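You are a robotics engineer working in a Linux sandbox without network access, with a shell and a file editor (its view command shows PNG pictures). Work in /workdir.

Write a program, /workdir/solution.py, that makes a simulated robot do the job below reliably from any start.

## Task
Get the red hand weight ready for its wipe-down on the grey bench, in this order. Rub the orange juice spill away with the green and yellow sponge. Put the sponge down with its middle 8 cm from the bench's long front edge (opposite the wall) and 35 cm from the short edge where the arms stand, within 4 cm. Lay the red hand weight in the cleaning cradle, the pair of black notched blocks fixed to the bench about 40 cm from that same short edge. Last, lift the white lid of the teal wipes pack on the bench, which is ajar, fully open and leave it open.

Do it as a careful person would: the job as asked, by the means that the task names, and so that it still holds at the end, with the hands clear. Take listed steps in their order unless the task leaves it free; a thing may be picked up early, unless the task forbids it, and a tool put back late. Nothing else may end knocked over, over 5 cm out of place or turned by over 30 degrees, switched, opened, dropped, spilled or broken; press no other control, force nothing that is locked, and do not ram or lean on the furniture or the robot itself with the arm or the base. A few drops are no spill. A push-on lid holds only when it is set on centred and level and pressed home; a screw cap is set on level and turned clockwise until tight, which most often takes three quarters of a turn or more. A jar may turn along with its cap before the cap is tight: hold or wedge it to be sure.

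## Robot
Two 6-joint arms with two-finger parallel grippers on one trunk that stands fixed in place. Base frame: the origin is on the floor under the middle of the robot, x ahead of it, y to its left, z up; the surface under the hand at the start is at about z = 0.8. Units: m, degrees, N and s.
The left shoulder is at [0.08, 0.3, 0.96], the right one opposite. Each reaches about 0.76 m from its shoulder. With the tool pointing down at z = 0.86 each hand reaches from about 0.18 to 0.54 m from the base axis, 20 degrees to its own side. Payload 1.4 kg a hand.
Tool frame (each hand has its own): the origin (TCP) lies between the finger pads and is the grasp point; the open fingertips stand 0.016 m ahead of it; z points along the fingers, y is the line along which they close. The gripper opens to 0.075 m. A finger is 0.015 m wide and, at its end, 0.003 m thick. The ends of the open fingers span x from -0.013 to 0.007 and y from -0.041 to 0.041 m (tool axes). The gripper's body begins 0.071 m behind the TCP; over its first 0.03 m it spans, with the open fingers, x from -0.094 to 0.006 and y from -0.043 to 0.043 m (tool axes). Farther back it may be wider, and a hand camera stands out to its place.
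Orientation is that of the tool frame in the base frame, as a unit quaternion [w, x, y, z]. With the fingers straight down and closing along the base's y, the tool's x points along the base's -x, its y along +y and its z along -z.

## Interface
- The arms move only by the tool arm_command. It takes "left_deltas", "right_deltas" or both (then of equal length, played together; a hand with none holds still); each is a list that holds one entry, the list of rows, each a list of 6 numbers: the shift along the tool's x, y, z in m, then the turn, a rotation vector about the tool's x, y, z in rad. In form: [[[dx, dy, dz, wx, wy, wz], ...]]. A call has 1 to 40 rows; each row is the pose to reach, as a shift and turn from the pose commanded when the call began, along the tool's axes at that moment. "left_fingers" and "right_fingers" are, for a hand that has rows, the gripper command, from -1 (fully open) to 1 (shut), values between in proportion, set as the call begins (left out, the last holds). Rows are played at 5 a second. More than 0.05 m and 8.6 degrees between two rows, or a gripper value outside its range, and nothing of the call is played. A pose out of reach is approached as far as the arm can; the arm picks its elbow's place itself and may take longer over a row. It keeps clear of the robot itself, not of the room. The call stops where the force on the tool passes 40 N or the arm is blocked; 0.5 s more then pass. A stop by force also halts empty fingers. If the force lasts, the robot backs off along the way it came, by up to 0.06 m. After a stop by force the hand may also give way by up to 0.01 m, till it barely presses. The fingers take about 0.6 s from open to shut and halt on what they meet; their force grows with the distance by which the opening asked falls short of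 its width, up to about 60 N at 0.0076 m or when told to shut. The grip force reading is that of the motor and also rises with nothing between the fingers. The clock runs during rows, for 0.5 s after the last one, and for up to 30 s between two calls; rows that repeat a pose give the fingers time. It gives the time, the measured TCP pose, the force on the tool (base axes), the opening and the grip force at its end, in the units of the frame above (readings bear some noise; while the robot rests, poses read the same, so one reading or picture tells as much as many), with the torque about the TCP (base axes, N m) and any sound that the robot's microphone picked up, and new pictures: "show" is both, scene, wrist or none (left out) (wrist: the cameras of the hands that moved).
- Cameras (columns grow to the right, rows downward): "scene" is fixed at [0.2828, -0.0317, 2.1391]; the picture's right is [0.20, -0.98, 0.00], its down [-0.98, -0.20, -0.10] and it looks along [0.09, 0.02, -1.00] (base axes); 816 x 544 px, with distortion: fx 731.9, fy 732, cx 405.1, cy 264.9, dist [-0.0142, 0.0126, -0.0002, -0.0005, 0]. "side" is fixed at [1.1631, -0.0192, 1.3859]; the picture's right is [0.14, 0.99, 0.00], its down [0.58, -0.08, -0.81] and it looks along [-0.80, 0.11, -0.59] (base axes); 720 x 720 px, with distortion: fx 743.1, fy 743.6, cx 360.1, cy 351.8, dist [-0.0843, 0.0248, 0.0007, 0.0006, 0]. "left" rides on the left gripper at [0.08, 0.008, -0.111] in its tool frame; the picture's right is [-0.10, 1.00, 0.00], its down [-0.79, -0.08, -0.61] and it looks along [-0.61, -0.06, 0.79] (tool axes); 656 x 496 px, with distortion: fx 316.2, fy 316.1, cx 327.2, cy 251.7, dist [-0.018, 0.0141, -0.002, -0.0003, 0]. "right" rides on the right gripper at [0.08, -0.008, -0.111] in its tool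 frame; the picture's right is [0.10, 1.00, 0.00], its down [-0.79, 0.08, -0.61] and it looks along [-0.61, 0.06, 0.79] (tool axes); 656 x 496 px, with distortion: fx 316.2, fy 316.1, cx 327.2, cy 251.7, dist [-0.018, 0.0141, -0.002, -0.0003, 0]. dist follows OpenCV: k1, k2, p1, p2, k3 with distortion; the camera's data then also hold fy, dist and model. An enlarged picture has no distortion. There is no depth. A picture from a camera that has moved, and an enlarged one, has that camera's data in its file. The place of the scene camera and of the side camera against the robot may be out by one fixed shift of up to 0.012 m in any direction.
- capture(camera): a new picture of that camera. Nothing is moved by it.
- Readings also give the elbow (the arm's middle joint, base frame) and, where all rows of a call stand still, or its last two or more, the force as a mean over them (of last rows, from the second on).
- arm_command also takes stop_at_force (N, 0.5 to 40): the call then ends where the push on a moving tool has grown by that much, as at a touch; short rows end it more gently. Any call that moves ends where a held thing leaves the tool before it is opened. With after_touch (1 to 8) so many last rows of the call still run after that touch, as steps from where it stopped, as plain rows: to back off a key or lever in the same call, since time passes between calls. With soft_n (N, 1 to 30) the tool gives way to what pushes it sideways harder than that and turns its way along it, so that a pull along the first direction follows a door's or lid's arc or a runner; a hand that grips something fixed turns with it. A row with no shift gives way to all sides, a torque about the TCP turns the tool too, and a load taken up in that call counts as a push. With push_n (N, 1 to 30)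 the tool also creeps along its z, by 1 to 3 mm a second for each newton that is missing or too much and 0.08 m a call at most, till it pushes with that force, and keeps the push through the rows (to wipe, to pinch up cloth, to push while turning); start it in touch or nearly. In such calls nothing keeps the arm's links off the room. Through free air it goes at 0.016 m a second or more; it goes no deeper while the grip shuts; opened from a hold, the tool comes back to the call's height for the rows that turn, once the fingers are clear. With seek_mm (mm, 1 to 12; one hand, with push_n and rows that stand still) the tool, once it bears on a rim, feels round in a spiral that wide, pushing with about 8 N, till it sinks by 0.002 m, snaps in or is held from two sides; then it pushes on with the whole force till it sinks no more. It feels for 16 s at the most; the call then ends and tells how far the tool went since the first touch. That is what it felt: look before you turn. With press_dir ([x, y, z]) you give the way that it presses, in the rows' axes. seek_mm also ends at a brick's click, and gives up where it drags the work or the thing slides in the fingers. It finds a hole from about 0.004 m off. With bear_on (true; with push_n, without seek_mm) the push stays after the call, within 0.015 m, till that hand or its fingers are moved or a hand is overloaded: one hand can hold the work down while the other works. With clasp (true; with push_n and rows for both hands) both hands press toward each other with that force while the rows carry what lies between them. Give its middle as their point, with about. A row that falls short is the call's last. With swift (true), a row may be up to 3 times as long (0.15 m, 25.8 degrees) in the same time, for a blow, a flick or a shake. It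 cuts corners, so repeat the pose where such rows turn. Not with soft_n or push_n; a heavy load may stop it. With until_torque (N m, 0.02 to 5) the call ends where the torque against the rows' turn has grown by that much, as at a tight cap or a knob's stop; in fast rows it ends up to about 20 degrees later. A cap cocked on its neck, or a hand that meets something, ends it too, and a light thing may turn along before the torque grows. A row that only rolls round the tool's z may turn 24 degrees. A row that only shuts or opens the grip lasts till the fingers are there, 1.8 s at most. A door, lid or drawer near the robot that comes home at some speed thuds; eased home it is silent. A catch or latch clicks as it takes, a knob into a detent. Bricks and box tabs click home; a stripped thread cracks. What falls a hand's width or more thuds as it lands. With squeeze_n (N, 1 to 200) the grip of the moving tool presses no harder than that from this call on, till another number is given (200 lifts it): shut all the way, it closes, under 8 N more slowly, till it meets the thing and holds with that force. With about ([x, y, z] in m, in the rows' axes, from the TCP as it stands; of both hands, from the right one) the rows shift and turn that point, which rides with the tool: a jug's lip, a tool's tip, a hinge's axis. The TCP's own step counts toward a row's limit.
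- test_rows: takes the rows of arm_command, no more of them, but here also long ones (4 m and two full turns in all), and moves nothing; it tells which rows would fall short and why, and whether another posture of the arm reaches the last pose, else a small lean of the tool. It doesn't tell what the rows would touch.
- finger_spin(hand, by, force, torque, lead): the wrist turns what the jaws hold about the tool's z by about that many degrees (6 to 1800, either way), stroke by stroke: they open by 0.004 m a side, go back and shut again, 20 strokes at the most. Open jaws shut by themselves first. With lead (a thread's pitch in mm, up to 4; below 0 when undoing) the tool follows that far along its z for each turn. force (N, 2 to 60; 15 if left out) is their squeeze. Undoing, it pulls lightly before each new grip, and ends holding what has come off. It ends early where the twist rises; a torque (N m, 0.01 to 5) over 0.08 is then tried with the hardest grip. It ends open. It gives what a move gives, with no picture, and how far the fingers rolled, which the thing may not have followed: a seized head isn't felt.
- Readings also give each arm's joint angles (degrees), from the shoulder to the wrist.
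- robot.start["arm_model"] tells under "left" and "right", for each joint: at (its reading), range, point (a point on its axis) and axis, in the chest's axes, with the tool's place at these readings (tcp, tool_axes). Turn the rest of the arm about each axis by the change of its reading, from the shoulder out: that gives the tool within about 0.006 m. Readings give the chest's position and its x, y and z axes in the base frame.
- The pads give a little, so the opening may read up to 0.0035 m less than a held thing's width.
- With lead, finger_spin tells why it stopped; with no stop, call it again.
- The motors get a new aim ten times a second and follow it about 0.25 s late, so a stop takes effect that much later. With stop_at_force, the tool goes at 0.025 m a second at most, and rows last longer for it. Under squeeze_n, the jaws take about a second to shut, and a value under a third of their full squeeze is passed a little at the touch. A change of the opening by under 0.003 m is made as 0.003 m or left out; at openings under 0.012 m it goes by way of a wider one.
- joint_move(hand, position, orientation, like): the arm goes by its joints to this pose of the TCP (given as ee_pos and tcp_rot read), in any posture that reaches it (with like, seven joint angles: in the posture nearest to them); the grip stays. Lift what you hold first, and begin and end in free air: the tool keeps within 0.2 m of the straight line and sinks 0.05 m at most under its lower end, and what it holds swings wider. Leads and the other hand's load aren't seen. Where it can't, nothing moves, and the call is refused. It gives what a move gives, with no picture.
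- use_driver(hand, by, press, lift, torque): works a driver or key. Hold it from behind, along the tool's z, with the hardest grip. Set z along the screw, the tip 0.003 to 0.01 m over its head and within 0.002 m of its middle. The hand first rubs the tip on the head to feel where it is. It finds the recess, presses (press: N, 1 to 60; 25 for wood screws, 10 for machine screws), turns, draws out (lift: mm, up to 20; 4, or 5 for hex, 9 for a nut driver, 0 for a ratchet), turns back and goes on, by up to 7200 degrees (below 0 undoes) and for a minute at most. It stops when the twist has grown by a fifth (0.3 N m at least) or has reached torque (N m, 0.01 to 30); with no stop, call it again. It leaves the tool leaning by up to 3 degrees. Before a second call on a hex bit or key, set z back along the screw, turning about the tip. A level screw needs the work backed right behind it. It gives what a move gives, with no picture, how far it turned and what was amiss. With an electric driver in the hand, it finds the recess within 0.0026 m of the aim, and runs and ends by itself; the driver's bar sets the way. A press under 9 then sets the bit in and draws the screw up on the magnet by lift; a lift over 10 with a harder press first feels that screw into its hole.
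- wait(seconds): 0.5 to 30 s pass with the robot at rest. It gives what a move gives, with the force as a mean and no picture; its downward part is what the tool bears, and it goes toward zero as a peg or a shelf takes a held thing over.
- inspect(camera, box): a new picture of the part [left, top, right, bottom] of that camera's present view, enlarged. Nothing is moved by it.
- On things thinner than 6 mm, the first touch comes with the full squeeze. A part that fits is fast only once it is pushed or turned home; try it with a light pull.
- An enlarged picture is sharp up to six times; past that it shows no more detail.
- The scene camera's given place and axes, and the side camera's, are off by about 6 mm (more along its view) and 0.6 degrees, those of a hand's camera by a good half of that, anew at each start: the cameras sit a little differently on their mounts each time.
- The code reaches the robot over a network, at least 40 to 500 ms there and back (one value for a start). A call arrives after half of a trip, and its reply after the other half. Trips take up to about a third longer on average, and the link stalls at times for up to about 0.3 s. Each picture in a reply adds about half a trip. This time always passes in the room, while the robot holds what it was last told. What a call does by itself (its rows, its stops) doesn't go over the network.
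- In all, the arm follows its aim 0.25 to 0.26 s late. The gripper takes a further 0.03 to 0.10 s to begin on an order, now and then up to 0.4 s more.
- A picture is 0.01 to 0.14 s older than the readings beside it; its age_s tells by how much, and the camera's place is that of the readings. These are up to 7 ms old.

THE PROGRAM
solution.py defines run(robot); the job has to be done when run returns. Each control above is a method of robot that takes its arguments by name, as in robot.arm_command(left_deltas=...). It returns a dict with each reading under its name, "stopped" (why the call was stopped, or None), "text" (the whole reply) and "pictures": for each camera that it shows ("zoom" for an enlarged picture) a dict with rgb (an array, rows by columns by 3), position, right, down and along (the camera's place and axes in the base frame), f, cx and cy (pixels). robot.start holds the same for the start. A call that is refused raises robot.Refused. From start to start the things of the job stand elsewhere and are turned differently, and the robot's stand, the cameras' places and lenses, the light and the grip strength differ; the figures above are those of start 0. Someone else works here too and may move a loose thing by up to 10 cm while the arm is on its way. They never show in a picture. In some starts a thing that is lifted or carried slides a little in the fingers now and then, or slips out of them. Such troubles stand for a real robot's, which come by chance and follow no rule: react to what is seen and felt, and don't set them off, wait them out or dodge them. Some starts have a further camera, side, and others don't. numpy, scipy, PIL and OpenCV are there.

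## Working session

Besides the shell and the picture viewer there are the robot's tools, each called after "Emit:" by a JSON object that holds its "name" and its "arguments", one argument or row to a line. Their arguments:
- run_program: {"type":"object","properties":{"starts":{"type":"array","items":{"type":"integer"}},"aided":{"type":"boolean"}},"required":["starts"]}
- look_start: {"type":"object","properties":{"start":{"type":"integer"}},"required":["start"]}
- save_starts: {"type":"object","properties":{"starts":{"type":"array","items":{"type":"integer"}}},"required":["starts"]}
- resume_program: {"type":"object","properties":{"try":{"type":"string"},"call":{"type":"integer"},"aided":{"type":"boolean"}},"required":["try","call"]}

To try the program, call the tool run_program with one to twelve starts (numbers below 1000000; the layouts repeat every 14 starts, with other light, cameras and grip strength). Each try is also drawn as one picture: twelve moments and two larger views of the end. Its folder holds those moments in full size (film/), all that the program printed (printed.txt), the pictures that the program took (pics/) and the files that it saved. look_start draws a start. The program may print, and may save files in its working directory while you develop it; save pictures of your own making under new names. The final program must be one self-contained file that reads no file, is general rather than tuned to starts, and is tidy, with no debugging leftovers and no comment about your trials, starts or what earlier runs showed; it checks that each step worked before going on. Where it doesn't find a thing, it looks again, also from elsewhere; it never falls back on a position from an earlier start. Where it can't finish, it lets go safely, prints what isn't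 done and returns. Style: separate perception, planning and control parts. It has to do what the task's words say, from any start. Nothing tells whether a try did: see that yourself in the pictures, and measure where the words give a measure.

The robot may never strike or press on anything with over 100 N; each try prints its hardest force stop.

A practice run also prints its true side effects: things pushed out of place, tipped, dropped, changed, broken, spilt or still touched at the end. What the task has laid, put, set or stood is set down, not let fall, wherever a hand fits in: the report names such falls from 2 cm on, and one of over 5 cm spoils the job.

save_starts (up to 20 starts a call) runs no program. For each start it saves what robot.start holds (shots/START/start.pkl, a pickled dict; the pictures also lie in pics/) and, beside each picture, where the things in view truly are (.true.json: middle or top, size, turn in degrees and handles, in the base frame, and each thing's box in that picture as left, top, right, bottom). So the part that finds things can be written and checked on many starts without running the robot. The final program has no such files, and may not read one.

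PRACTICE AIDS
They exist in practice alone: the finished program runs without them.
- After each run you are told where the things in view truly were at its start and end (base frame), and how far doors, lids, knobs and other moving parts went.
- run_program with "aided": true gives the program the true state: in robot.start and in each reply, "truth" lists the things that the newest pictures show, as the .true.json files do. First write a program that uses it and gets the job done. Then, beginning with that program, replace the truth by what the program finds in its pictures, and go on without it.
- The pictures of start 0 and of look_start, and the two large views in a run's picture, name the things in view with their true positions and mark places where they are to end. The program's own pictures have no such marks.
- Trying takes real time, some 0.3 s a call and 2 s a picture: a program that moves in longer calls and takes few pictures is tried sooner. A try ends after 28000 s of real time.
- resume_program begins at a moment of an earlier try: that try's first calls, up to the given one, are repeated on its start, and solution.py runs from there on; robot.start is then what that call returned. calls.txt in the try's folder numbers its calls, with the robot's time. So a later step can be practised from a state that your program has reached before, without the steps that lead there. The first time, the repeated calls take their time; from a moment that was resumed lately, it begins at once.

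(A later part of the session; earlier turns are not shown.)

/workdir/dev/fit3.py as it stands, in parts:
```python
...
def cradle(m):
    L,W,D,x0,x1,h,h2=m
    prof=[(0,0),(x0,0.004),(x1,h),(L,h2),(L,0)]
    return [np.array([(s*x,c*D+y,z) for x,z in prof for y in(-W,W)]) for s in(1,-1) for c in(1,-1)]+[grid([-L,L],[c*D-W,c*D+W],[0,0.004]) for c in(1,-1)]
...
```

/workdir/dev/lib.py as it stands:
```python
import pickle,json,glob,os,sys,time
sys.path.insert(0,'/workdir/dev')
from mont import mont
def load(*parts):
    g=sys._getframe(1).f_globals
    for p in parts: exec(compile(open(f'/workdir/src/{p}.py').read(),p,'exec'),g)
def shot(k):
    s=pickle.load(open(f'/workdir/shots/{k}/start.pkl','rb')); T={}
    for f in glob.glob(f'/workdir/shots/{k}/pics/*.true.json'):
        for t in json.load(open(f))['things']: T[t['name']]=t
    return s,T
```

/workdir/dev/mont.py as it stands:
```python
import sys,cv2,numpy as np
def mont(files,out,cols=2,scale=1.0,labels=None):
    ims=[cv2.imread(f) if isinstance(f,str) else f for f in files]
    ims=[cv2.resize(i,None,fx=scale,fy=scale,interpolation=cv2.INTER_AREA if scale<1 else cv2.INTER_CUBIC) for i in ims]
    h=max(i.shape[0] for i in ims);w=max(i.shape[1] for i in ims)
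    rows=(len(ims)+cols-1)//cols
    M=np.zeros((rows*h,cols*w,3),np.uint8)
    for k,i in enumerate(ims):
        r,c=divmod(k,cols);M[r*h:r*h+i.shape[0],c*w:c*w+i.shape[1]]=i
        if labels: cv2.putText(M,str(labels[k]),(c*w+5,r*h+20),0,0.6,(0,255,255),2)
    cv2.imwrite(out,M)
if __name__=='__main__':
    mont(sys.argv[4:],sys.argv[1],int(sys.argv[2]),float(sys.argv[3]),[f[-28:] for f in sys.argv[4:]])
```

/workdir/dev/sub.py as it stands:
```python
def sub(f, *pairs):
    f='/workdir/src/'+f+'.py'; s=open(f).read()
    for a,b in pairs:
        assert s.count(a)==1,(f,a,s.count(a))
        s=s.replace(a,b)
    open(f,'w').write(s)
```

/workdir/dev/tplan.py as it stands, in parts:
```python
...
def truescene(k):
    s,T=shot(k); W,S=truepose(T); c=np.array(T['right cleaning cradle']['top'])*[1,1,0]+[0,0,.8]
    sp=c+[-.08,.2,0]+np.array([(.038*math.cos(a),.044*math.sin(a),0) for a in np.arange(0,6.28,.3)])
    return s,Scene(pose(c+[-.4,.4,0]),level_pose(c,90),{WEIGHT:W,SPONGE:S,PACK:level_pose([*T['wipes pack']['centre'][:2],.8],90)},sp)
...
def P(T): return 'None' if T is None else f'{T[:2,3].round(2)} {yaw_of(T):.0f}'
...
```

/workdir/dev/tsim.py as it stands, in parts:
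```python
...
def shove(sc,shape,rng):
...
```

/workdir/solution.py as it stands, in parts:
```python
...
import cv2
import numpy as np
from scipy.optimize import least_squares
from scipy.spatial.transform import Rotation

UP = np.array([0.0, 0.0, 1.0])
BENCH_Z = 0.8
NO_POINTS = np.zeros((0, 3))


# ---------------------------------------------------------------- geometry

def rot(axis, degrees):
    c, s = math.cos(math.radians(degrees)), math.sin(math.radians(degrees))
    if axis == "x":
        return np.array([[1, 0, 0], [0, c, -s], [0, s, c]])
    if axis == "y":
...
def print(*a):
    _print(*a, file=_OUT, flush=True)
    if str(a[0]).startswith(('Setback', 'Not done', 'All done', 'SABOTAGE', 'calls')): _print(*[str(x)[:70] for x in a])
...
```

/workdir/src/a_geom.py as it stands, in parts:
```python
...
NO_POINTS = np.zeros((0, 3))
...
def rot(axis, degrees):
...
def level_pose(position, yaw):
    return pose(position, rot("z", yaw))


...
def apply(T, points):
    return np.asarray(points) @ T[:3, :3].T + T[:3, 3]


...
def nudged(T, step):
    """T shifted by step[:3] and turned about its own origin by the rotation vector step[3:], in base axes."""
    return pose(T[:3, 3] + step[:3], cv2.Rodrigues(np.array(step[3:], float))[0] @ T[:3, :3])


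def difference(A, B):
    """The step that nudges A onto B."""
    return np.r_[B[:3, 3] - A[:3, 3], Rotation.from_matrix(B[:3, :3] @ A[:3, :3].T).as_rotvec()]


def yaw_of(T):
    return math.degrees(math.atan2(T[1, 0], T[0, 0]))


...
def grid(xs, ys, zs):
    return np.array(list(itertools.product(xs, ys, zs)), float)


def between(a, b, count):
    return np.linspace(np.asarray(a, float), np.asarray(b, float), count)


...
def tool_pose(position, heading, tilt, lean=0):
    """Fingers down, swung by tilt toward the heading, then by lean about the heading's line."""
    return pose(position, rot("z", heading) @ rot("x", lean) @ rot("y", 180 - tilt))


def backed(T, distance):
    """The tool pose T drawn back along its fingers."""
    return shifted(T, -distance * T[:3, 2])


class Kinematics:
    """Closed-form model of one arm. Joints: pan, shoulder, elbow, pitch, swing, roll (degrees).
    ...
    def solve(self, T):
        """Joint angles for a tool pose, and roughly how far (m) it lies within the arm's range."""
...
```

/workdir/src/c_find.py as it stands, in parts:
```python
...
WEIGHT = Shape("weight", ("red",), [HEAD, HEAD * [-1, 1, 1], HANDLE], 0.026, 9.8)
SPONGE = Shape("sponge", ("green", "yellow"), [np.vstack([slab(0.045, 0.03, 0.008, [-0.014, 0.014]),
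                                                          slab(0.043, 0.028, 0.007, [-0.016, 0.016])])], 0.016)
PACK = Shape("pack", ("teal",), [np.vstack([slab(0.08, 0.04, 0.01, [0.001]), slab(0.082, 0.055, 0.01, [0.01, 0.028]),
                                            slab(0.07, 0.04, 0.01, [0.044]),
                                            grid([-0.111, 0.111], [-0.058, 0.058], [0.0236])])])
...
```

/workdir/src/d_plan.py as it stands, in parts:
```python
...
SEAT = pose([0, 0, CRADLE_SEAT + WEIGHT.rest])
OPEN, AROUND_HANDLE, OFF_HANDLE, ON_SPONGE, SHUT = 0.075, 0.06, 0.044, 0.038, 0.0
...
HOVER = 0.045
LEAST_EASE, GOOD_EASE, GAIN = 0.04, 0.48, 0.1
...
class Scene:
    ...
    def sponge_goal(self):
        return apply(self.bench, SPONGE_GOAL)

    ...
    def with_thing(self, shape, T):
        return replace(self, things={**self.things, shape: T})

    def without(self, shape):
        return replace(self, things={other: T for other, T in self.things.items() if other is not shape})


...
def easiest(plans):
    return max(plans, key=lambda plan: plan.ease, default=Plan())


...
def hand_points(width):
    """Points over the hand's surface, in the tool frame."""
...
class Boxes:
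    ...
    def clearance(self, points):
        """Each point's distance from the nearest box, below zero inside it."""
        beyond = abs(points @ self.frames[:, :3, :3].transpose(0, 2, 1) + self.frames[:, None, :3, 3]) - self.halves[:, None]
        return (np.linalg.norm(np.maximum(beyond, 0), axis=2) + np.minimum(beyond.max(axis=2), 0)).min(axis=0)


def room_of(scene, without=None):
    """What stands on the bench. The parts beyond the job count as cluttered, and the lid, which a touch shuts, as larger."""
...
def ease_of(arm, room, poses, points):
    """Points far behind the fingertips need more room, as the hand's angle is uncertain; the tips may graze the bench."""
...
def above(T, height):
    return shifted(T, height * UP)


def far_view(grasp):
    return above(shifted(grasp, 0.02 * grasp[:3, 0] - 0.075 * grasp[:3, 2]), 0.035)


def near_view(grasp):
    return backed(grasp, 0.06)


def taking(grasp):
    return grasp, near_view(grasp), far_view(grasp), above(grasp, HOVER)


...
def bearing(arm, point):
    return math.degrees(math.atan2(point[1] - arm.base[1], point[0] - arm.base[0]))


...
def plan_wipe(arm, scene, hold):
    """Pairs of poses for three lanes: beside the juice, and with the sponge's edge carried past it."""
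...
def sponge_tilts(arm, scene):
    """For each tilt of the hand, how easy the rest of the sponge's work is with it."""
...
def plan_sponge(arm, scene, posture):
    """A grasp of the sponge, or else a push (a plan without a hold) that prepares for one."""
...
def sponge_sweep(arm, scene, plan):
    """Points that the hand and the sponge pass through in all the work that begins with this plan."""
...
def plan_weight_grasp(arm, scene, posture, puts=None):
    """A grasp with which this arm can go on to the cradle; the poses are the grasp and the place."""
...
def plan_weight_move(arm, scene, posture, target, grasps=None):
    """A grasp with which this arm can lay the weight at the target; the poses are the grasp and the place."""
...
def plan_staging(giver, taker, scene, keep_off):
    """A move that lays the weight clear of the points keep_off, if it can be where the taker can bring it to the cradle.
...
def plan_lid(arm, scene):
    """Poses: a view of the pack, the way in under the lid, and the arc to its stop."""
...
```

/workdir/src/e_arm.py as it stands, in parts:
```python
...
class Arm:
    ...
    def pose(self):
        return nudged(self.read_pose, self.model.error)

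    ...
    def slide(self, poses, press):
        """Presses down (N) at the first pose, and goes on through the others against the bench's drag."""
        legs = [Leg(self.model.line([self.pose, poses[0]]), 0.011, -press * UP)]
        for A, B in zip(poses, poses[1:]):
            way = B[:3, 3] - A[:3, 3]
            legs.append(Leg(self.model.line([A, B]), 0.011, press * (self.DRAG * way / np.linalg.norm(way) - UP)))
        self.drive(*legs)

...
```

```bash
cd /workdir/dev; cat > /tmp/g.py <<'E'
import sys; sys.path.insert(0,'/workdir/dev')
from lib import *
load('a_geom')
class U(pickle.Unpickler):
    def find_class(self,m,n):
        try: return super().find_class(m,n)
        except Exception: return object
L=U(open('../runs/032_start81/log.pkl','rb')).load()
calls=[e['args'] for e in L if e['kind']=='arm_command' and e['n'] in (20,21,23)]
for e in L:
    if e['kind']=='arm_command' and e['n'] in (19,20,21,23): print(e['text'][:700])
src='''
CALLS=%r
def run(robot):
    def look():
        r=robot.capture(camera="side")
        print([(t.get("name"),t.get("middle"),t.get("turn")) for t in r["truth"] if "weight" in t.get("name","")] if isinstance(r["truth"],list) else r["truth"])
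    look()
    for c in CALLS:
        r=robot.arm_command(**c); print(r["clock"], r["left_ee_pos"])
        look()
''' % (calls,)
open('/workdir/solution.py','w').write(src)
E
python3 /tmp/g.py; head -c 600 ../shots/0/pics/000_scene.true.json
```

```text
clock: 54.9
left_ee_pos: [0.6727, 0.2325, 0.8151]
left_tcp_rot: [0.331, 0.127, 0.934, -0.039]
left_wrist_force: [-7.6, -2.9, 3.9]
left_wrist_torque: [0.0, -0.11, 0.06]
left_width: 0.0391
left_finger_force: 6.2
left_joint angles: [5.3, 62.3, 0.0, 53.5, 25.6, 84.2, -8.2]
left_elbow: [0.3133, 0.2761, 1.083]
right_ee_pos: [0.3006, -0.3004, 1.0218]
right_tcp_rot: [0.18, 0.002, 0.984, 0.0]
right_wrist_force: [-0.2, 0.5, -1.0]
right_wrist_torque: [-0.05, -0.02, 0.06]
right_width: 0.075
right_finger_force: 0.1
right_joint angles: [-0.1, -15.6, 0.0, 108.3, 66.5, 90.0, 0.1]
right_elbow: [0.0091, -0.3001, 1.2139]
left joints allow a turn about the tool's z of: [110.0, -130.0]
chest position: [-0.0001, 
clock: 62.0
left_ee_pos: [0.6413, 0.2454, 0.8162]
left_tcp_rot: [0.334, 0.125, 0.934, -0.036]
left_wrist_force: [0.6, -1.9, 4.0]
left_wrist_torque: [0.04, -0.01, 0.02]
left_width: 0.0391
left_finger_force: 5.3
left_joint angles: [4.3, 53.0, 0.0, 71.3, 16.9, 84.0, -8.7]
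left_elbow: [0.29, 0.2831, 1.119]
right_ee_pos: [0.3006, -0.3004, 1.022]
right_tcp_rot: [0.18, 0.002, 0.984, 0.0]
right_wrist_force: [-0.3, -0.2, -0.5]
right_wrist_torque: [-0.03, -0.04, 0.04]
right_width: 0.075
right_finger_force: 0.1
right_joint angles: [-0.1, -15.6, 0.0, 108.3, 66.5, 90.0, 0.1]
right_elbow: [0.0091, -0.3001, 1.2139]
left joints allow a turn about the tool's z of: [110.0, -130.0]
chest position: [-0.0001, -0
clock: 65.3
left_ee_pos: [0.6584, 0.2668, 0.8588]
left_tcp_rot: [0.327, 0.044, 0.944, -0.001]
left_wrist_force: [-9.0, 0.0, 0.2]
left_wrist_torque: [0.02, -0.03, -0.06]
left_width: 0.039
left_finger_force: 4.8
left_joint angles: [3.5, 54.9, 0.0, 57.3, 29.7, 90.4, -2.0]
left_elbow: [0.2959, 0.286, 1.1121]
right_ee_pos: [0.3006, -0.3004, 1.0221]
right_tcp_rot: [0.18, 0.002, 0.984, -0.001]
right_wrist_force: [0.7, 0.6, 0.2]
right_wrist_torque: [-0.01, -0.06, 0.03]
right_width: 0.075
right_finger_force: 0.1
right_joint angles: [-0.1, -15.6, 0.0, 108.3, 66.6, 90.0, 0.1]
right_elbow: [0.0091, -0.3001, 1.2139]
left joints allow a turn about the tool's z of: [120.0, -120.0]
chest position: [-0.0, -0
clock: 67.7
left_ee_pos: [0.66, 0.2651, 0.8192]
left_tcp_rot: [0.332, 0.045, 0.942, -0.001]
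left_wrist_force: [-1.0, 0.5, 5.2]
left_wrist_torque: [0.04, 0.05, -0.02]
left_width: 0.039
left_finger_force: 4.9
left_joint angles: [3.6, 57.3, 0.0, 62.2, 21.8, 90.5, -2.0]
left_elbow: [0.302, 0.2849, 1.1029]
right_ee_pos: [0.3006, -0.3004, 1.0221]
right_tcp_rot: [0.18, 0.002, 0.984, -0.001]
right_wrist_force: [0.3, 0.2, -1.5]
right_wrist_torque: [-0.07, -0.05, 0.03]
right_width: 0.075
right_finger_force: 0.0
right_joint angles: [-0.1, -15.6, 0.0, 108.3, 66.6, 90.0, 0.1]
right_elbow: [0.0091, -0.3001, 1.2139]
left joints allow a turn about the tool's z of: [120.0, -120.0]
chest position: [-0.0001, -
{"time_s": 0.0, "things": [{"name": "sponge", "centre": [0.564, 0.278, 0.816], "corners": [[0.522, 0.244, 0.803], [0.579, 0.226, 0.803], [0.606, 0.312, 0.817], [0.549, 0.33, 0.803]], "top_z": 0.832, "box": [231, 127, 293, 183]}, {"name": "hand weight", "centre": [0.441, 0.162, 0.826], "size": [0.06, 0.164, 0.052], "yaw": -100.0, "tilt": 0, "foot_top_z": [0.8, 0.852], "box": [278, 185, 341, 279]}, {"name": "right cleaning cradle", "top": [0.68, -0.06, 0.804], "size": [0.22, 0.13], "yaw": 90.0}, {"name": "bench wipes pack lid", "centre": [0.437, -0.045, 0.873], "handles": [[0.399, -0.045, 0.893]
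```

Emit:
{"name": "resume_program", "arguments": {
  "try": "032_start81",
  "call": 19,
  "aided": true
}}

```text
start 81: the program ran to its end; ended at 67 s after 7 calls; force stops 0; side effects: red hand weight on the floor; sponge is still touched; picture: runs/033_start81/film.png
truly, at the start (base frame, m): sponge middle [0.52, 0.125, 0.816]; hand weight middle [0.442, 0.274, 0.826], turned -168.0 degrees; right cleaning cradle top [0.73, -0.06, 0.804], turned 90.0 degrees; bench wipes pack lid middle [0.487, -0.045, 0.873], turned to 30.0 degrees (shut 0.0, open 150.0); paper cup middle [0.41, -0.33, 0.856], turned 90.0 degrees; dial middle [0.53, -0.33, 0.848], turned to 0.0 degrees (shut 0.0, open 355.0); kitchen timer middle [0.53, -0.33, 0.817], turned -180.0 degrees; wet wipe middle [0.48, -0.045, 0.834], its own corners [[0.498, 0.035, 0.833], [0.462, 0.035, 0.834], [0.462, -0.125, 0.834], [0.498, -0.125, 0.833]], 39% lying open; wipes pack middle [0.48, -0.045, 0.823], turned 180.0 degrees; right bench drawer middle [0.627, 0.17, 0.66], slid to 0.0 (shut 0.0, open 0.36)
truly, at the end (base frame, m): sponge middle [0.681, 0.267, 0.817]; hand weight middle [0.436, 0.517, 0.026], turned -42.0 degrees; right cleaning cradle top [0.73, -0.06, 0.804], turned 90.0 degrees; bench wipes pack lid middle [0.487, -0.045, 0.873], turned to 30.0 degrees (shut 0.0, open 150.0); right bench drawer middle [0.627, 0.17, 0.66], slid to -0.0 (shut 0.0, open 0.36); paper cup middle [0.41, -0.33, 0.856], turned 90.0 degrees; dial middle [0.53, -0.33, 0.848], turned to 0.0 degrees (shut 0.0, open 355.0); kitchen timer middle [0.53, -0.33, 0.817], turned -180.0 degrees; wipes pack middle [0.48, -0.045, 0.823], turned 180.0 degrees; wet wipe middle [0.48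, -0.045, 0.834], its own corners [[0.498, 0.035, 0.833], [0.462, 0.035, 0.834], [0.462, -0.125, 0.834], [0.498, -0.125, 0.833]], 39% lying open
truly, parts that move: bench wipes pack lid turns from 0 (shut) to 150 (open) degrees: 30 at the start, 30 to 30 on the way, 30 at the end; dial turns from 0 (shut) to 355 (open) degrees: 0 at the start, 0 to 0 on the way, 0 at the end; right bench drawer slides from 0 (shut) to 360 (open) mm: 0 at the start, 0 to 0 on the way, -0 at the end
[('hand weight', None, None)]
62.1 [0.6414, 0.2453, 0.8164]
[('hand weight', None, None)]
64.8 [0.6592, 0.2665, 0.86]
[('hand weight', None, None)]
67.2 [0.6606, 0.265, 0.8184]
[('hand weight', None, None)]
```

```bash
cd /workdir; python3 - <<'E'
s=open('solution.py').read()
s=s[:s.index('def run')]+'''
import numpy as np
from scipy.spatial.transform import Rotation as R
def T(row):
    M=np.eye(4); M[:3,3]=row[:3]; M[:3,:3]=R.from_rotvec(row[3:]).as_matrix(); return M
def run(robot):
    def look(r):
        print(r["clock"], r["left_ee_pos"], r["left_wrist_force"], [(t.get("centre"),t.get("yaw"),t.get("tilt")) for t in r.get("truth",[]) if "weight" in t.get("name","")], r.get("sound"))
    for c in CALLS[:2]:
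        rows=c["left_deltas"][0]; A=np.eye(4)
        for i in range(0,len(rows),4):
            ch=[np.linalg.inv(A)@T(x) for x in rows[i:i+4]]
            A=T(rows[i:i+4][-1])
            look(robot.arm_command(left_deltas=[[np.r_[M[:3,3],R.from_matrix(M[:3,:3]).as_rotvec()].tolist() for M in ch]], show="scene"))
'''
open('solution.py','w').write(s)
E
```

```text
(no output)
```

Emit:
{"name": "resume_program", "arguments": {
  "try": "032_start81",
  "call": 19,
  "aided": true
}}

```text
start 81: the program ran to its end; ended at 71 s after 11 calls; force stops 0; side effects: red hand weight on the floor; sponge is still touched; red hand weight was dropped, not set down; hand weight was let fall 77 cm into its place; picture: runs/034_start81/film.png
truly, at the start (base frame, m): sponge middle [0.52, 0.125, 0.816]; hand weight middle [0.442, 0.274, 0.826], turned -168.0 degrees; right cleaning cradle top [0.73, -0.06, 0.804], turned 90.0 degrees; bench wipes pack lid middle [0.487, -0.045, 0.873], turned to 30.0 degrees (shut 0.0, open 150.0); paper cup middle [0.41, -0.33, 0.856], turned 90.0 degrees; dial middle [0.53, -0.33, 0.848], turned to 0.0 degrees (shut 0.0, open 355.0); kitchen timer middle [0.53, -0.33, 0.817], turned -180.0 degrees; wet wipe middle [0.48, -0.045, 0.834], its own corners [[0.498, 0.035, 0.833], [0.462, 0.035, 0.834], [0.462, -0.125, 0.834], [0.498, -0.125, 0.833]], 39% lying open; wipes pack middle [0.48, -0.045, 0.823], turned 180.0 degrees; right bench drawer middle [0.627, 0.17, 0.66], slid to 0.0 (shut 0.0, open 0.36)
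truly, at the end (base frame, m): sponge middle [0.679, 0.266, 0.851]; hand weight middle [0.605, 0.426, 0.026], turned 14.0 degrees; right cleaning cradle top [0.73, -0.06, 0.804], turned 90.0 degrees; bench wipes pack lid middle [0.487, -0.045, 0.873], turned to 30.0 degrees (shut 0.0, open 150.0); paper cup middle [0.41, -0.33, 0.856], turned 90.0 degrees; dial middle [0.53, -0.33, 0.848], turned to 0.0 degrees (shut 0.0, open 355.0); kitchen timer middle [0.53, -0.33, 0.817], turned -180.0 degrees; wet wipe middle [0.48, -0.045, 0.834], its own corners [[0.498, 0.035, 0.833], [0.462, 0.035, 0.834], [0.462, -0.125, 0.834], [0.498, -0.125, 0.833]], 39% lying open; wipes pack middle [0.48, -0.045, 0.823], turned 180.0 degrees
truly, parts that move: bench wipes pack lid turns from 0 (shut) to 150 (open) degrees: 30 at the start, 30 to 30 on the way, 30 at the end; dial turns from 0 (shut) to 355 (open) degrees: 0 at the start, 0 to 0 on the way, 0 at the end; right bench drawer slides from 0 (shut) to 360 (open) mm: 0 at the start, 0 to 0 on the way, 0 at the end; kitchen scale tare button slides from 0 (shut) to 2 (open) mm: -0 at the start, -0 to -0 on the way, -0 at the end
56.3 [0.6497, 0.2357, 0.8161] [8.0, -1.2, 1.5] [([0.442, 0.274, 0.826], -168.0, 0)] None
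57.9 [0.6376, 0.2198, 0.8151] [2.9, 1.3, 3.4] [([0.442, 0.274, 0.826], -168.0, 0)] None
59.4 [0.6262, 0.1923, 0.8158] [8.4, 4.0, 4.1] [([0.442, 0.274, 0.826], -168.0, 0)] None
60.9 [0.6202, 0.1532, 0.8229] [6.6, 6.3, 5.2] [([0.441, 0.269, 0.826], -173.0, 0)] None
62.4 [0.6094, 0.1321, 0.8166] [5.3, -2.1, 2.8] [([0.441, 0.268, 0.826], -174.0, 0)] None
63.9 [0.6129, 0.1388, 0.8174] [1.3, -8.4, 2.4] [([0.441, 0.271, 0.826], -172.0, 0)] None
65.4 [0.6285, 0.187, 0.8175] [-5.9, -4.1, 3.0] [([0.438, 0.31, 0.819], -160.0, 9)] None
66.9 [0.644, 0.243, 0.8192] [1.3, -2.6, 5.5] [([0.433, 0.345, 0.814], -141.0, 18)] None
68.4 [0.6424, 0.2424, 0.8274] [-0.5, -0.6, -3.5] [([0.605, 0.426, 0.026], 14.0, 60)] None
69.8 [0.6559, 0.2555, 0.8634] [2.4, -1.0, -0.3] [([0.605, 0.426, 0.026], 14.0, 60)] None
70.8 [0.6584, 0.2658, 0.8572] [-5.6, 0.8, -1.3] [([0.605, 0.426, 0.026], 14.0, 60)] None
```

```bash
cd /workdir/dev; cat ../src/a_geom.py; cat tsim.py; cat lib.py
```

```text
import collections
import itertools
import math
from dataclasses import dataclass, replace

import cv2
import numpy as np
from scipy.optimize import least_squares
from scipy.spatial.transform import Rotation

UP = np.array([0.0, 0.0, 1.0])
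BENCH_Z = 0.8
NO_POINTS = np.zeros((0, 3))


# ---------------------------------------------------------------- geometry

def rot(axis, degrees):
    c, s = math.cos(math.radians(degrees)), math.sin(math.radians(degrees))
    if axis == "x":
        return np.array([[1, 0, 0], [0, c, -s], [0, s, c]])
    if axis == "y":
        return np.array([[c, 0, s], [0, 1, 0], [-s, 0, c]])
    return np.array([[c, -s, 0], [s, c, 0], [0, 0, 1]])


def pose(position=(0, 0, 0), rotation=None):
    T = np.eye(4)
    T[:3, 3] = position
    if rotation is not None:
        T[:3, :3] = rotation
    return T


def level_pose(position, yaw):
    return pose(position, rot("z", yaw))


def inverse(T):
    return pose(-T[:3, :3].T @ T[:3, 3], T[:3, :3].T)


def apply(T, points):
    return np.asarray(points) @ T[:3, :3].T + T[:3, 3]


def shifted(T, shift):
    return pose(T[:3, 3] + shift, T[:3, :3])


def nudged(T, step):
    """T shifted by step[:3] and turned about its own origin by the rotation vector step[3:], in base axes."""
    return pose(T[:3, 3] + step[:3], cv2.Rodrigues(np.array(step[3:], float))[0] @ T[:3, :3])


def difference(A, B):
    """The step that nudges A onto B."""
    return np.r_[B[:3, 3] - A[:3, 3], Rotation.from_matrix(B[:3, :3] @ A[:3, :3].T).as_rotvec()]


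def yaw_of(T):
    return math.degrees(math.atan2(T[1, 0], T[0, 0]))


def wrap(degrees, period=360.0):
    return (degrees + period / 2) % period - period / 2


def grid(xs, ys, zs):
    return np.array(list(itertools.product(xs, ys, zs)), float)


def between(a, b, count):
    return np.linspace(np.asarray(a, float), np.asarray(b, float), count)


def near_patch(rim, point, margin):
    """Whether a point lies, seen from above, within a margin of the convex patch that the rim's points span."""
    hull = cv2.convexHull(np.float32(1000 * rim[:, :2]))
    return cv2.pointPolygonTest(hull, (1000 * point[0], 1000 * point[1]), True) > -1000 * margin


def tool_pose(position, heading, tilt, lean=0):
    """Fingers down, swung by tilt toward the heading, then by lean about the heading's line."""
    return pose(position, rot("z", heading) @ rot("x", lean) @ rot("y", 180 - tilt))


def backed(T, distance):
    """The tool pose T drawn back along its fingers."""
    return shifted(T, -distance * T[:3, 2])


class Kinematics:
    """Closed-form model of one arm. Joints: pan, shoulder, elbow, pitch, swing, roll (degrees).

    error is the step from the tool's pose as read to its pose among the things as the cameras place them."""

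    SOFTNESS = np.array([0.72, 0.72, 0.72, 5.73, 5.73, 5.73])  # degrees per N m

    def __init__(self, start, side):
        model = start["arm_model"][side]
        chest = pose(start["chest position"], np.array(start["chest axes"]).T)
        p = apply(chest, model["point"])
        tool = chest @ pose(model["tcp"], np.array(model["tool_axes"]).T)
        swing_axis = chest[:3, :3] @ model["axis"][5]
        wrist = p[5] + swing_axis * ((p[6] - p[5]) @ swing_axis)
        self.base = np.array([p[0, 0], p[0, 1], p[1, 2]])
        self.lead = np.linalg.norm(p[1] - self.base)
        self.upper, self.fore, self.drop = (np.linalg.norm(b - a) for a, b in ((p[1], p[3]), (p[3], p[4]), (p[4], wrist)))
        bend = math.degrees(math.acos((p[3] - p[1]) @ (p[4] - p[3]) / self.upper / self.fore))
        self.straight = model["at"][3] - bend
        self.tip = tool[:3, :3].T @ (tool[:3, 3] - wrist)
        span = np.array(model["range"])
        self.low = np.array([-140, span[1, 0], self.straight, span[4, 0], span[5, 0] - 90, span[6, 0]])
        self.high = np.array([140, span[1, 1], span[3, 1], span[4, 1], span[5, 1] - 90, span[6, 1]])
        self.error = np.zeros(6)

    def forward(self, q):
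        slopes = np.radians([q[1], q[1] + q[2] - self.straight, q[1] + q[2] + q[3]])
        lengths = np.array([self.upper, self.fore, self.drop])
        wrist = self.base + rot("z", q[0]) @ [self.lead + lengths @ np.sin(slopes), 0, lengths @ np.cos(slopes)]
        R = rot("z", q[0]) @ rot("y", q[1] + q[2] + q[3]) @ rot("x", q[4]) @ rot("z", q[5])
        return pose(wrist + R @ self.tip, R)

    def solve(self, T):
        """Joint angles for a tool pose, and roughly how far (m) it lies within the arm's range."""
        w = T[:3, 3] - T[:3, :3] @ self.tip - self.base
        pan = math.degrees(math.atan2(w[1], w[0]))
        M = rot("z", -pan) @ T[:3, :3]
        pitch = math.atan2(M[0, 2], M[2, 2]) % (2 * math.pi)
        out = math.hypot(w[0], w[1]) - self.lead - self.drop * math.sin(pitch)
        up = w[2] - self.drop * math.cos(pitch)
        cosine = (out ** 2 + up ** 2 - self.upper ** 2 - self.fore ** 2) / (2 * self.upper * self.fore)
        bend = math.acos(min(1.0, max(-1.0, cosine)))
        shoulder = math.atan2(out, up) - math.atan2(self.fore * math.sin(bend), self.upper + self.fore * math.cos(bend))
        shoulder, elbow = math.degrees(shoulder), math.degrees(bend) + self.straight
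        swing = -math.degrees(math.asin(min(1.0, max(-1.0, M[1, 2]))))
        q = np.array([pan, shoulder, elbow, math.degrees(pitch) - shoulder - elbow, swing,
                      math.degrees(math.atan2(M[1, 0], M[1, 1]))])
        room = np.minimum(q - self.low, self.high - q)
        return q, min(self.upper + self.fore - math.hypot(out, up), 0.0015 * room.min() if bend else 0.0)

    def raised(self, q, z):
        """The posture q with the shoulder turned up until the TCP is at least at the height z."""
        x, _, h = rot("z", -q[0]) @ (self.forward(q)[:3, 3] - self.base) - [self.lead, 0, 0]
        turn = math.asin(min(1.0, (z - self.base[2]) / math.hypot(x, h))) - math.atan2(h, x)
        return q - [0, max(0.0, math.degrees(turn)), 0, 0, 0, 0]

    def sag(self, q, force):
        """The turn of the joints' aim with which the TCP exerts a force (N, base axes) and stays where it is."""
        levers = np.array([self.forward(q + turn)[:3, 3] for turn in np.eye(6)]) - self.forward(q)[:3, 3]
        return self.SOFTNESS * (levers @ force) / math.radians(1)

    def reach(self, T):
        return self.solve(nudged(T, -self.error))

    def place(self, q):
        return nudged(self.forward(q), self.error)

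    def line(self, poses):
        """Postures along straight lines from the first pose through the others."""
        postures = []
        for A, B in zip(poses, poses[1:]):
            step = difference(A, B)
            shares = np.linspace(0, 1, 2 + int(np.linalg.norm(step[:3]) / 0.008))[1:]
            postures += [self.reach(nudged(A, share * step))[0] for share in shares]
        return postures
from tplan import *
import random
BODY={WEIGHT:grid(np.linspace(-.083,.083,8),[-.03,0,.03],[-.015]),SPONGE:grid(np.linspace(-.045,.045,5),[-.03,0,.03],[0]),PACK:grid(np.linspace(-.11,.11,8),[-.058,0,.058],[.012])}
def shove(sc,shape,rng):
    parts=[(sc.cradle,p) for p in CRADLE.parts]+[(T,p) for s,T in sc.things.items() if s is not shape for p in s.parts]
    c=sc.cradle[:3,3]*[1,1,0]
    parts+=[(pose(c+[dx,dy,.8]),grid([-r,r],[-r,r],[0,.1])) for dx,dy,r in ((-.32,-.27,.04),(-.2,-.27,.035))]
    room=Boxes(parts)
    for _ in range(200):
        a=rng.uniform(0,6.283); d=rng.uniform(.04,.1); T=shifted(sc.things[shape],[d*math.cos(a),d*math.sin(a),0]); p=apply(T,BODY[shape])
        if room.clearance(p).min()>.012 and all(sc.on_bench(x,.005) for x in p) and (not len(sc.spill) or Boxes([(T,q) for q in shape.parts]).clearance(sc.spill+[0,0,.012]).min()>0): return sc.with_thing(shape,T)
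    return sc
def sim(k,seed):
    rng=random.Random(seed); s,sc=truescene(k); L,R=Kinematics(s,'left'),Kinematics(s,'right')
    for K in (L,R): K.error=np.r_[[rng.gauss(0,.009) for _ in range(3)],[rng.gauss(0,.04) for _ in range(3)]]
    ql=L.solve(tool_pose([.3,.5,1],40,20))[0]; qr=R.solve(tool_pose([.3,-.3,1.02],0,20))[0]
    when=rng.choice(['S','W0','W1','P']); log=[f'{k} #{seed} {when}']; st=[0]; least=[1]
    def note(n,e): log.append(f'{n} {e:.2f}'); least[0]=min(least[0],e)
    def stage(sc,keep,ease):
        for K in (L,R) if st[0]<5 else ():
            p=plan_staging(K,R,sc,keep)
            if p.ease>max(ease+GAIN,LEAST_EASE) and (len(keep) or p.then.ease>=ease+GAIN):
                st[0]+=1; note('stage'+'LR'[K is R]+f'({ease:.2f}) {P(p.poses[0])}',p.ease); return sc.with_thing(WEIGHT,p.poses[0])
        log.append('nostage'); return None
    if when=='S': sc=shove(sc,SPONGE,rng)
    if when=='W0': sc=shove(sc,WEIGHT,rng)
    log.append(f'S {P(sc.things[SPONGE])} W {P(sc.things[WEIGHT])}')
    for t in range(9):
        bare=sc.without(WEIGHT); p=plan_sponge(L,sc,ql); fr=plan_sponge(L,bare,ql) if p.ease<GOOD_EASE else p
        if fr.ease>max(p.ease,0)+.1:
            n=stage(sc,sponge_sweep(L,bare,fr),p.ease)
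            if n: sc=n; continue
        if p.ease<LEAST_EASE: return f'FAIL sponge {p.ease:.2f} bare {fr.ease:.2f} | '+' | '.join(log)
        if p.hold is None:
            note('turn',p.ease); T=p.then.poses[0]@p.then.hold; sc=sc.with_thing(SPONGE,level_pose([*T[:2,3],.816],yaw_of(T))); continue
        note('sponge',p.ease); break
    else: return 'FAIL loop | '+' | '.join(log)
    sc=replace(sc.with_thing(SPONGE,level_pose(sc.sponge_goal(),-5)),spill=NO_POINTS)
    for t in range(9):
        p=plan_weight_grasp(R,sc,qr)
        if p.ease<GOOD_EASE:
            n=stage(sc,NO_POINTS,p.ease)
            if n: sc=n; continue
        if when=='W1' and p.ease>LEAST_EASE: when=''; sc=shove(sc,WEIGHT,rng); log.append(f'W {P(sc.things[WEIGHT])}'); continue
        if p.ease<LEAST_EASE: return f'FAIL weight {p.ease:.2f} | '+' | '.join(log)
        note('weight',p.ease); break
    else: return 'FAIL loop | '+' | '.join(log)
    sc=sc.with_thing(WEIGHT,sc.cradle@SEAT)
    if when=='P': sc=shove(sc,PACK,rng); log.append(f'P {P(sc.things[PACK])}')
    e=max(plan_lid(K,sc).ease for K in (L,R)); note('lid',e)
    return ('FAIL lid' if e<0 else 'LOW' if least[0]<.25 else 'ok')+' | '+' | '.join(log)
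if __name__=='__main__':
    from multiprocessing import Pool
    seeds=[int(a) for a in sys.argv[1:]]
    if len(seeds)==2: seeds=range(*seeds)
    with Pool(2) as pool:
        for r in pool.starmap(sim,[(i%14,i) for i in seeds],1): print(r)
import pickle,json,glob,os,sys,time
sys.path.insert(0,'/workdir/dev')
from mont import mont
def load(*parts):
    g=sys._getframe(1).f_globals
    for p in parts: exec(compile(open(f'/workdir/src/{p}.py').read(),p,'exec'),g)
def shot(k):
    s=pickle.load(open(f'/workdir/shots/{k}/start.pkl','rb')); T={}
    for f in glob.glob(f'/workdir/shots/{k}/pics/*.true.json'):
        for t in json.load(open(f))['things']: T[t['name']]=t
    return s,T
```

```bash
cd /workdir/dev; python3 - <<'E'
from sub import sub
sub('d_plan',
('''    """Pairs of poses for three lanes: beside the juice, and with the sponge's edge carried past it."""''',
 '''    """Poses along three lanes, each from beside the juice to where the sponge's edge is carried past it."""'''),
('''        poses = [frame @ pose([x, y, 0]) @ grip for x in lanes for y in (high[1] + 0.042, low[1] + 0.024 - overlap)]
        ease = ease_of(arm, room, poses[2:] + [above(poses[0], HOVER)], points)''',
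 '''        poses = [frame @ pose([x, y, 0]) @ grip for x in lanes for y in np.linspace(high[1] + 0.042, low[1] + 0.024 - overlap, 6)]
        ease = ease_of(arm, room, poses[6:] + [above(poses[0], HOVER)], points)'''),
('poses[::4] + list(taking(poses[0]))','poses[::2] + list(taking(poses[0]))'),
('''            poses = [backed(tool_pose(top + gone * way, bearing(arm, top) + turn, tilt), 0.016) for gone in (-0.05, 0.025)]
            ease = ease_of(arm, room, [*taking(poses[0]), poses[1]], hand_points(SHUT))''',
'''            poses = [backed(tool_pose(tip, bearing(arm, top) + turn, tilt), 0.016)
                     for tip in between(top - 0.05 * way, top + 0.025 * way, 4)]
            ease = ease_of(arm, room, [*taking(poses[0]), *poses[1:]], hand_points(SHUT))'''),
('poses[:2] + arc[::6]','poses[:2] + arc[::3]'))
sub('f_job',
('''        for start, end in zip(poses[::2], poses[1::2]):
            arm.slide([start, end, start], press)''',
'''        for start, *_, end in np.split(np.array(poses), 3):
            arm.slide([start, end, start], press)'''))
E
cat tplan.py | head -40
cat > /tmp/t81.py <<'E'
import sys; sys.path.insert(0,'/workdir/dev')
from tplan import *
s,sc=truescene(11); L,R=Kinematics(s,'left'),Kinematics(s,'right')
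L.error=np.r_[.015,-.0124,.008,np.radians([-2.4,-6.9,.2])]
sc=sc.with_thing(WEIGHT,level_pose([.454,.271,.826],102))
ql=L.solve(tool_pose([.3,.5,1],40,20))[0]
t=time.time(); p=plan_sponge(L,sc,ql); print(p.ease,time.time()-t, sponge_tilts(L,sc))
bare=sc.without(WEIGHT); fr=plan_sponge(L,bare,ql); print(fr.ease)
for K in (L,R):
    q=plan_staging(K,R,sc,sponge_sweep(L,bare,fr)); print(q.ease,q.then.ease,q.poses and P(q.poses[0]))
E
python3 /tmp/t81.py
```

```text
from lib import *
load('a_geom','b_see','c_find','d_plan')
from tfind import truepose
def truescene(k):
    s,T=shot(k); W,S=truepose(T); c=np.array(T['right cleaning cradle']['top'])*[1,1,0]+[0,0,.8]
    sp=c+[-.08,.2,0]+np.array([(.038*math.cos(a),.044*math.sin(a),0) for a in np.arange(0,6.28,.3)])
    return s,Scene(pose(c+[-.4,.4,0]),level_pose(c,90),{WEIGHT:W,SPONGE:S,PACK:level_pose([*T['wipes pack']['centre'][:2],.8],90)},sp)
def desc(arm,p):
    if not len(p.poses): return 'none'
    T=p.poses[0]; return f'{p.ease:.2f} q{arm.reach(T)[0].round().astype(int)} tilt {math.degrees(math.acos(-T[2,2])):.0f}'+(' TURN' if p.then else '')
def P(T): return 'None' if T is None else f'{T[:2,3].round(2)} {yaw_of(T):.0f}'
def un(p): return (p.poses[0] if len(p.poses) else None,p.ease,p.then.ease)
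def study(s,sc,name):
    L,R=Kinematics(s,'left'),Kinematics(s,'right'); t0=time.time()
    ql=L.solve(tool_pose([.3,.5,1],40,20))[0]; qr=R.solve(tool_pose([.3,-.3,1.02],0,20))[0]
    p=plan_sponge(L,sc,ql); o=f'{name} S {P(sc.things[SPONGE])} W {P(sc.things[WEIGHT])}: '+desc(L,p); e1=p.ease
    if p.ease<GOOD_EASE:
        bare=plan_sponge(L,sc.without(WEIGHT),ql); o+=f' bare {bare.ease:.2f}'
        if bare.ease>max(0,p.ease)+0.1:
            sw=sponge_sweep(L,sc.without(WEIGHT),bare); opts=[(g,*un(plan_staging(g,R,sc,sw))) for g in (L,R)]
            for g,t,a,b in opts: o+=f' | {"LR"[g is R]} {P(t)} {a:.2f} {b:.2f}'+('' if t is None else f' -> {plan_sponge(L,sc.with_thing(WEIGHT,t),ql).ease:.2f}')
            g,t,a,b=max(opts,key=lambda x:min(x[2],GOOD_EASE)+np.clip(x[3],0,GOOD_EASE))
            if t is not None: sc=sc.with_thing(WEIGHT,t); e1=min(a,plan_sponge(L,sc,ql).ease)
    print(o,f'{time.time()-t0:.1f}s'); t0=time.time()
    sc=replace(sc.with_thing(SPONGE,level_pose(sc.sponge_goal(),-5)),spill=np.zeros((0,3))); puts=cradle_puts(R,sc)
    p=plan_weight_grasp(R,sc,qr,puts); o='      weight '+desc(R,p); e2=p.ease
    if p.ease>0:
        qs=[R.reach(T)[0] for T in p.poses]; o+=f' t{p.tilt} l{p.lean} put {qs[1].round()} sag '+str([round(1000*np.linalg.norm((R.forward(q+R.sag(q,9.8*UP))-R.forward(q))[:3,3])) for q in qs])
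    if p.ease<GOOD_EASE:
        t,a,b=un(plan_staging(L,R,sc,np.zeros((0,3)))); o+=f' STAGE {P(t)} {a:.2f} {b:.2f}'; e2=max(e2,min(a,b))
    sc=sc.with_thing(WEIGHT,sc.cradle@SEAT)
    print(o,'regrasp',round(plan_weight_grasp(R,sc,qr,puts).ease,2),'lid',round(plan_lid(R,sc).ease,2),f'{time.time()-t0:.1f}s',flush=True)
    return e1,e2
if __name__=='__main__':
  for k in map(int,sys.argv[1:]) if sys.argv[1:] else range(14): study(*truescene(k),k)
0.18278136523965471 0.8463597297668457 {10: np.float64(-4.768111687357312), 15: np.float64(-3.8543759956469383), 20: np.float64(-2.9267134900638494), 25: np.float64(-1.9901413783382518), 30: np.float64(-1.050267118567917), 35: np.float64(0.20574533884224244), 40: np.float64(-0.14668417661516084), 45: np.float64(-0.47863997369733796), 50: np.float64(-0.4465469365899972)}
0.5571286234195697
0.8793710233671981 0.5693721779194043 [0.42 0.17] 89
-inf -inf ()
```

```bash
cd /workdir/dev; cat > taudit.py <<'E'
from tsim import *
def dense(seq):
    out=[]
    for A,B in zip(seq,seq[1:]):
        st=difference(A,B); out+=[nudged(A,s*st) for s in np.linspace(0,1,2+int(max(np.linalg.norm(st[:3])/.006,np.linalg.norm(st[3:])/.04)))]
    return out
def fine(width):
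    fingers = np.vstack([between((x0, width / 2 + y0, 0.016), (x1, width / 2 + y1, -0.06), 14)
                         for x0, x1 in ((0.007, 0.007), (0,-.04),(-0.005, -0.08)) for y0, y1 in ((0, 0), (0.003, 0.033))])
    body = grid(np.linspace(-0.094, 0.006, 8), np.linspace(-1, 1, 8) * max(0.045, width / 2 + 0.033), [-0.065, -.082,-0.1])
    wrist = grid([-0.09,-.045, 0], [-0.045,0, 0.045], [-.125,-0.15,-.175, -0.2])
    camera = apply(pose([0.08, 0, -0.111], rot("y", -38)), grid([-0.013,0, 0.013], [-0.021,-.01, 0,.01, 0.021], [-0.025,-.011, 0.003]))
    return np.vstack([fingers, fingers * [1, -1, 1], body, wrist, camera])
def gap(sc,wo,seq,pts):
    room=room_of(sc,wo); return min(room.clearance(apply(T,pts)).min() for T in dense(seq))
def audit(k,seed):
    rng=random.Random(seed); s,sc=truescene(k); L,R=Kinematics(s,'left'),Kinematics(s,'right')
    for K in (L,R): K.error=np.r_[[rng.gauss(0,.009) for _ in range(3)],[rng.gauss(0,.04) for _ in range(3)]]
    ql=L.solve(tool_pose([.3,.5,1],40,20))[0]; qr=R.solve(tool_pose([.3,-.3,1.02],0,20))[0]
    when=rng.choice(['S','W0','W1','P','']); log=[f'{k} #{seed} {when}']; least=[1]
    def note(n,e,g): log.append(f'{n} {e:.2f}/{g*1000:.0f}'); least[0]=min(least[0],g)
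    def take(p): g=p.poses[0]; return [far_view(g),near_view(g),p.entry,g,above(g,HOVER)]
    def wmove(n,sc,p):
        P1=p.poses[1]
        note(n,p.ease,min(gap(sc,WEIGHT,take(p),fine(p.opening)),gap(sc,WEIGHT,[above(P1,HOVER),P1,backed(P1,.055),above(backed(P1,.055),.035)],fine(OFF_HANDLE))))
    def stage(sc,keep,ease):
        for K in (L,R):
            p=plan_staging(K,R,sc,keep)
            if p.ease>max(ease+GAIN,LEAST_EASE) and (len(keep) or p.then.ease>=ease+GAIN):
                wmove('stage',sc,plan_weight_move(K,sc,ql if K is L else qr,p.poses[0])); return sc.with_thing(WEIGHT,p.poses[0])
    if when=='S': sc=shove(sc,SPONGE,rng)
    if when=='W0': sc=shove(sc,WEIGHT,rng)
    for t in range(6):
        bare=sc.without(WEIGHT); p=plan_sponge(L,sc,ql); fr=plan_sponge(L,bare,ql) if p.ease<GOOD_EASE else p
        if fr.ease>max(p.ease,0)+.1:
            n=stage(sc,sponge_sweep(L,bare,fr),p.ease)
            if n: sc=n; continue
        if p.ease<LEAST_EASE: return 'FAIL sponge '+' | '.join(log)
        if p.hold is None:
            q=p.poses; note('turn',p.ease,gap(sc,SPONGE,[far_view(q[0]),near_view(q[0]),above(q[0],.025),*q,above(backed(q[-1],.02),.04)],fine(SHUT)))
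            T=p.then.poses[0]@p.then.hold; sc=sc.with_thing(SPONGE,level_pose([*T[:2,3],.816],yaw_of(T))); continue
        note('sponge',p.ease,gap(sc,SPONGE,take(p),fine(OPEN)))
        w=plan_wipe(L,sc,p.hold); q=w.poses; note('wipe',w.ease,gap(sc,SPONGE,[above(q[0],HOVER),q[0],q[5],q[0],q[6],q[11],q[6],q[12],q[17],q[12],above(q[12],HOVER)],fine(ON_SPONGE)))
        break
    sc=replace(sc.with_thing(SPONGE,level_pose(sc.sponge_goal(),-5)),spill=NO_POINTS)
    for t in range(6):
        p=plan_weight_grasp(R,sc,qr)
        if p.ease<GOOD_EASE:
            n=stage(sc,NO_POINTS,p.ease)
            if n: sc=n; continue
        if when=='W1' and p.ease>LEAST_EASE: when=''; sc=shove(sc,WEIGHT,rng); continue
        if p.ease<LEAST_EASE: return 'FAIL weight '+' | '.join(log)
        wmove('weight',sc,p); break
    sc=sc.with_thing(WEIGHT,sc.cradle@SEAT)
    if when=='P': sc=shove(sc,PACK,rng)
    p=easiest(plan_lid(K,sc) for K in (L,R))
    if p.ease<0: return 'FAIL lid '+' | '.join(log)
    q=p.poses; note('lid',p.ease,gap(sc,PACK,[*q,above(backed(q[-1],.03),.035)],fine(SHUT)))
    return ('NEAR' if least[0]<.004 else 'ok')+' | '+' | '.join(log)
if __name__=='__main__':
    from multiprocessing import Pool
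    with Pool(2) as pool:
        for r in pool.starmap(audit,[(i%14,i) for i in range(int(sys.argv[1]),int(sys.argv[2]))],1): print(r)
E
time OMP_NUM_THREADS=1 python3 taudit.py 0 210 > /tmp/aud.txt; grep -c ^ok /tmp/aud.txt; grep -v ^ok /tmp/aud.txt; grep ^ok /tmp/aud.txt | head -20
```

```text
193
FAIL sponge 11 #11 S
NEAR | 7 #21  | sponge 0.56/-0 | wipe 0.70/31 | weight 0.74/6 | lid 1.00/124
NEAR | 11 #39 S | sponge 0.22/-0 | wipe 0.27/7 | stage 0.84/39 | weight 0.63/15 | lid 0.92/124
FAIL sponge 10 #52 S
FAIL sponge 6 #62 S
NEAR | 7 #63 W0 | sponge 0.56/-0 | wipe 0.70/25 | weight 0.77/12 | lid 1.00/124
NEAR | 9 #65 P | sponge 0.20/5 | wipe 0.23/4 | weight 0.78/19 | lid 0.90/150
FAIL sponge 10 #66 S
NEAR | 7 #105 W1 | sponge 0.49/-0 | wipe 0.61/31 | weight 0.65/13 | lid 1.00/124
FAIL sponge 8 #120 S
FAIL sponge 6 #160 S
FAIL sponge 10 #164 S
NEAR | 7 #175  | turn 0.41/3 | sponge 0.70/21 | wipe 0.80/28 | weight 0.72/6 | lid 1.00/124
NEAR | 11 #179  | sponge 0.27/4 | wipe 0.35/8 | stage 0.84/39 | weight 0.65/16 | lid 1.00/124
NEAR | 12 #194 W0 | sponge 0.09/81 | wipe 0.11/3 | weight 0.62/17 | lid 1.00/124
NEAR | 11 #207 W1 | sponge 0.27/4 | wipe 0.34/8 | stage 0.84/39 | stage 0.94/39 | weight 0.63/15 | lid 1.00/124
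NEAR | 12 #208 W0 | sponge 0.07/80 | wipe 0.08/3 | weight 0.68/20 | lid 1.00/124
ok | 0 #0 W1 | sponge 0.62/14 | wipe 0.79/17 | stage 0.90/40 | weight 0.78/17 | lid 1.00/124
ok | 1 #1 S | sponge 0.75/50 | wipe 0.83/24 | weight 0.73/20 | lid 1.00/124
ok | 2 #2 P | stage 0.94/67 | sponge 0.70/115 | wipe 0.79/16 | weight 0.65/17 | lid 1.00/113
ok | 3 #3  | sponge 0.55/47 | wipe 0.60/27 | weight 0.84/29 | lid 1.00/124
ok | 4 #4 W0 | sponge 0.58/14 | wipe 0.64/14 | weight 0.78/20 | lid 1.00/124
ok | 5 #5 P | stage 0.92/81 | sponge 0.65/129 | wipe 0.75/16 | weight 0.66/19 | lid 1.00/85
ok | 6 #6 P | turn 0.62/20 | sponge 0.71/174 | wipe 0.82/23 | stage 0.91/48 | weight 0.63/15 | lid 0.84/77
ok | 7 #7 P | stage 0.94/29 | turn 0.70/15 | sponge 0.77/14 | wipe 0.88/18 | weight 0.84/29 | lid 1.00/66
ok | 8 #8 W0 | stage 0.94/56 | sponge 0.83/24 | wipe 0.98/19 | weight 0.70/20 | lid 1.00/124
ok | 9 #9 P | sponge 0.39/14 | wipe 0.45/14 | weight 0.85/20 | lid 1.00/86
ok | 10 #10 W1 | stage 0.93/81 | turn 0.39/28 | sponge 0.66/35 | wipe 0.96/23 | stage 0.84/39 | weight 0.63/16 | lid 0.84/125
ok | 12 #12 W0 | sponge 0.23/145 | wipe 0.26/5 | weight 0.62/8 | lid 1.00/124
ok | 13 #13 W1 | sponge 0.69/122 | wipe 0.80/24 | weight 0.62/20 | lid 1.00/124
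ok | 0 #14 S | sponge 0.63/18 | wipe 0.79/17 | stage 0.90/40 | weight 0.69/17 | lid 1.00/124
ok | 1 #15 W1 | sponge 0.76/63 | wipe 0.83/24 | weight 0.77/15 | lid 1.00/124
ok | 2 #16  | stage 0.94/74 | sponge 0.65/142 | wipe 0.83/19 | weight 0.69/20 | lid 1.00/124
ok | 3 #17  | stage 0.90/61 | sponge 0.78/56 | wipe 0.88/18 | weight 0.78/20 | lid 1.00/124
ok | 4 #18 W0 | stage 0.86/27 | sponge 0.78/53 | wipe 0.88/18 | weight 0.73/20 | lid 1.00/124
ok | 5 #19 S | stage 0.92/81 | sponge 0.35/121 | wipe 0.72/16 | weight 0.61/15 | lid 1.00/124
ok | 6 #20 S | turn 0.53/7 | sponge 0.60/121 | wipe 0.69/23 | weight 0.54/13 | lid 1.00/124
real	9m4.039s
user	17m44.524s
sys	0m1.117s
```

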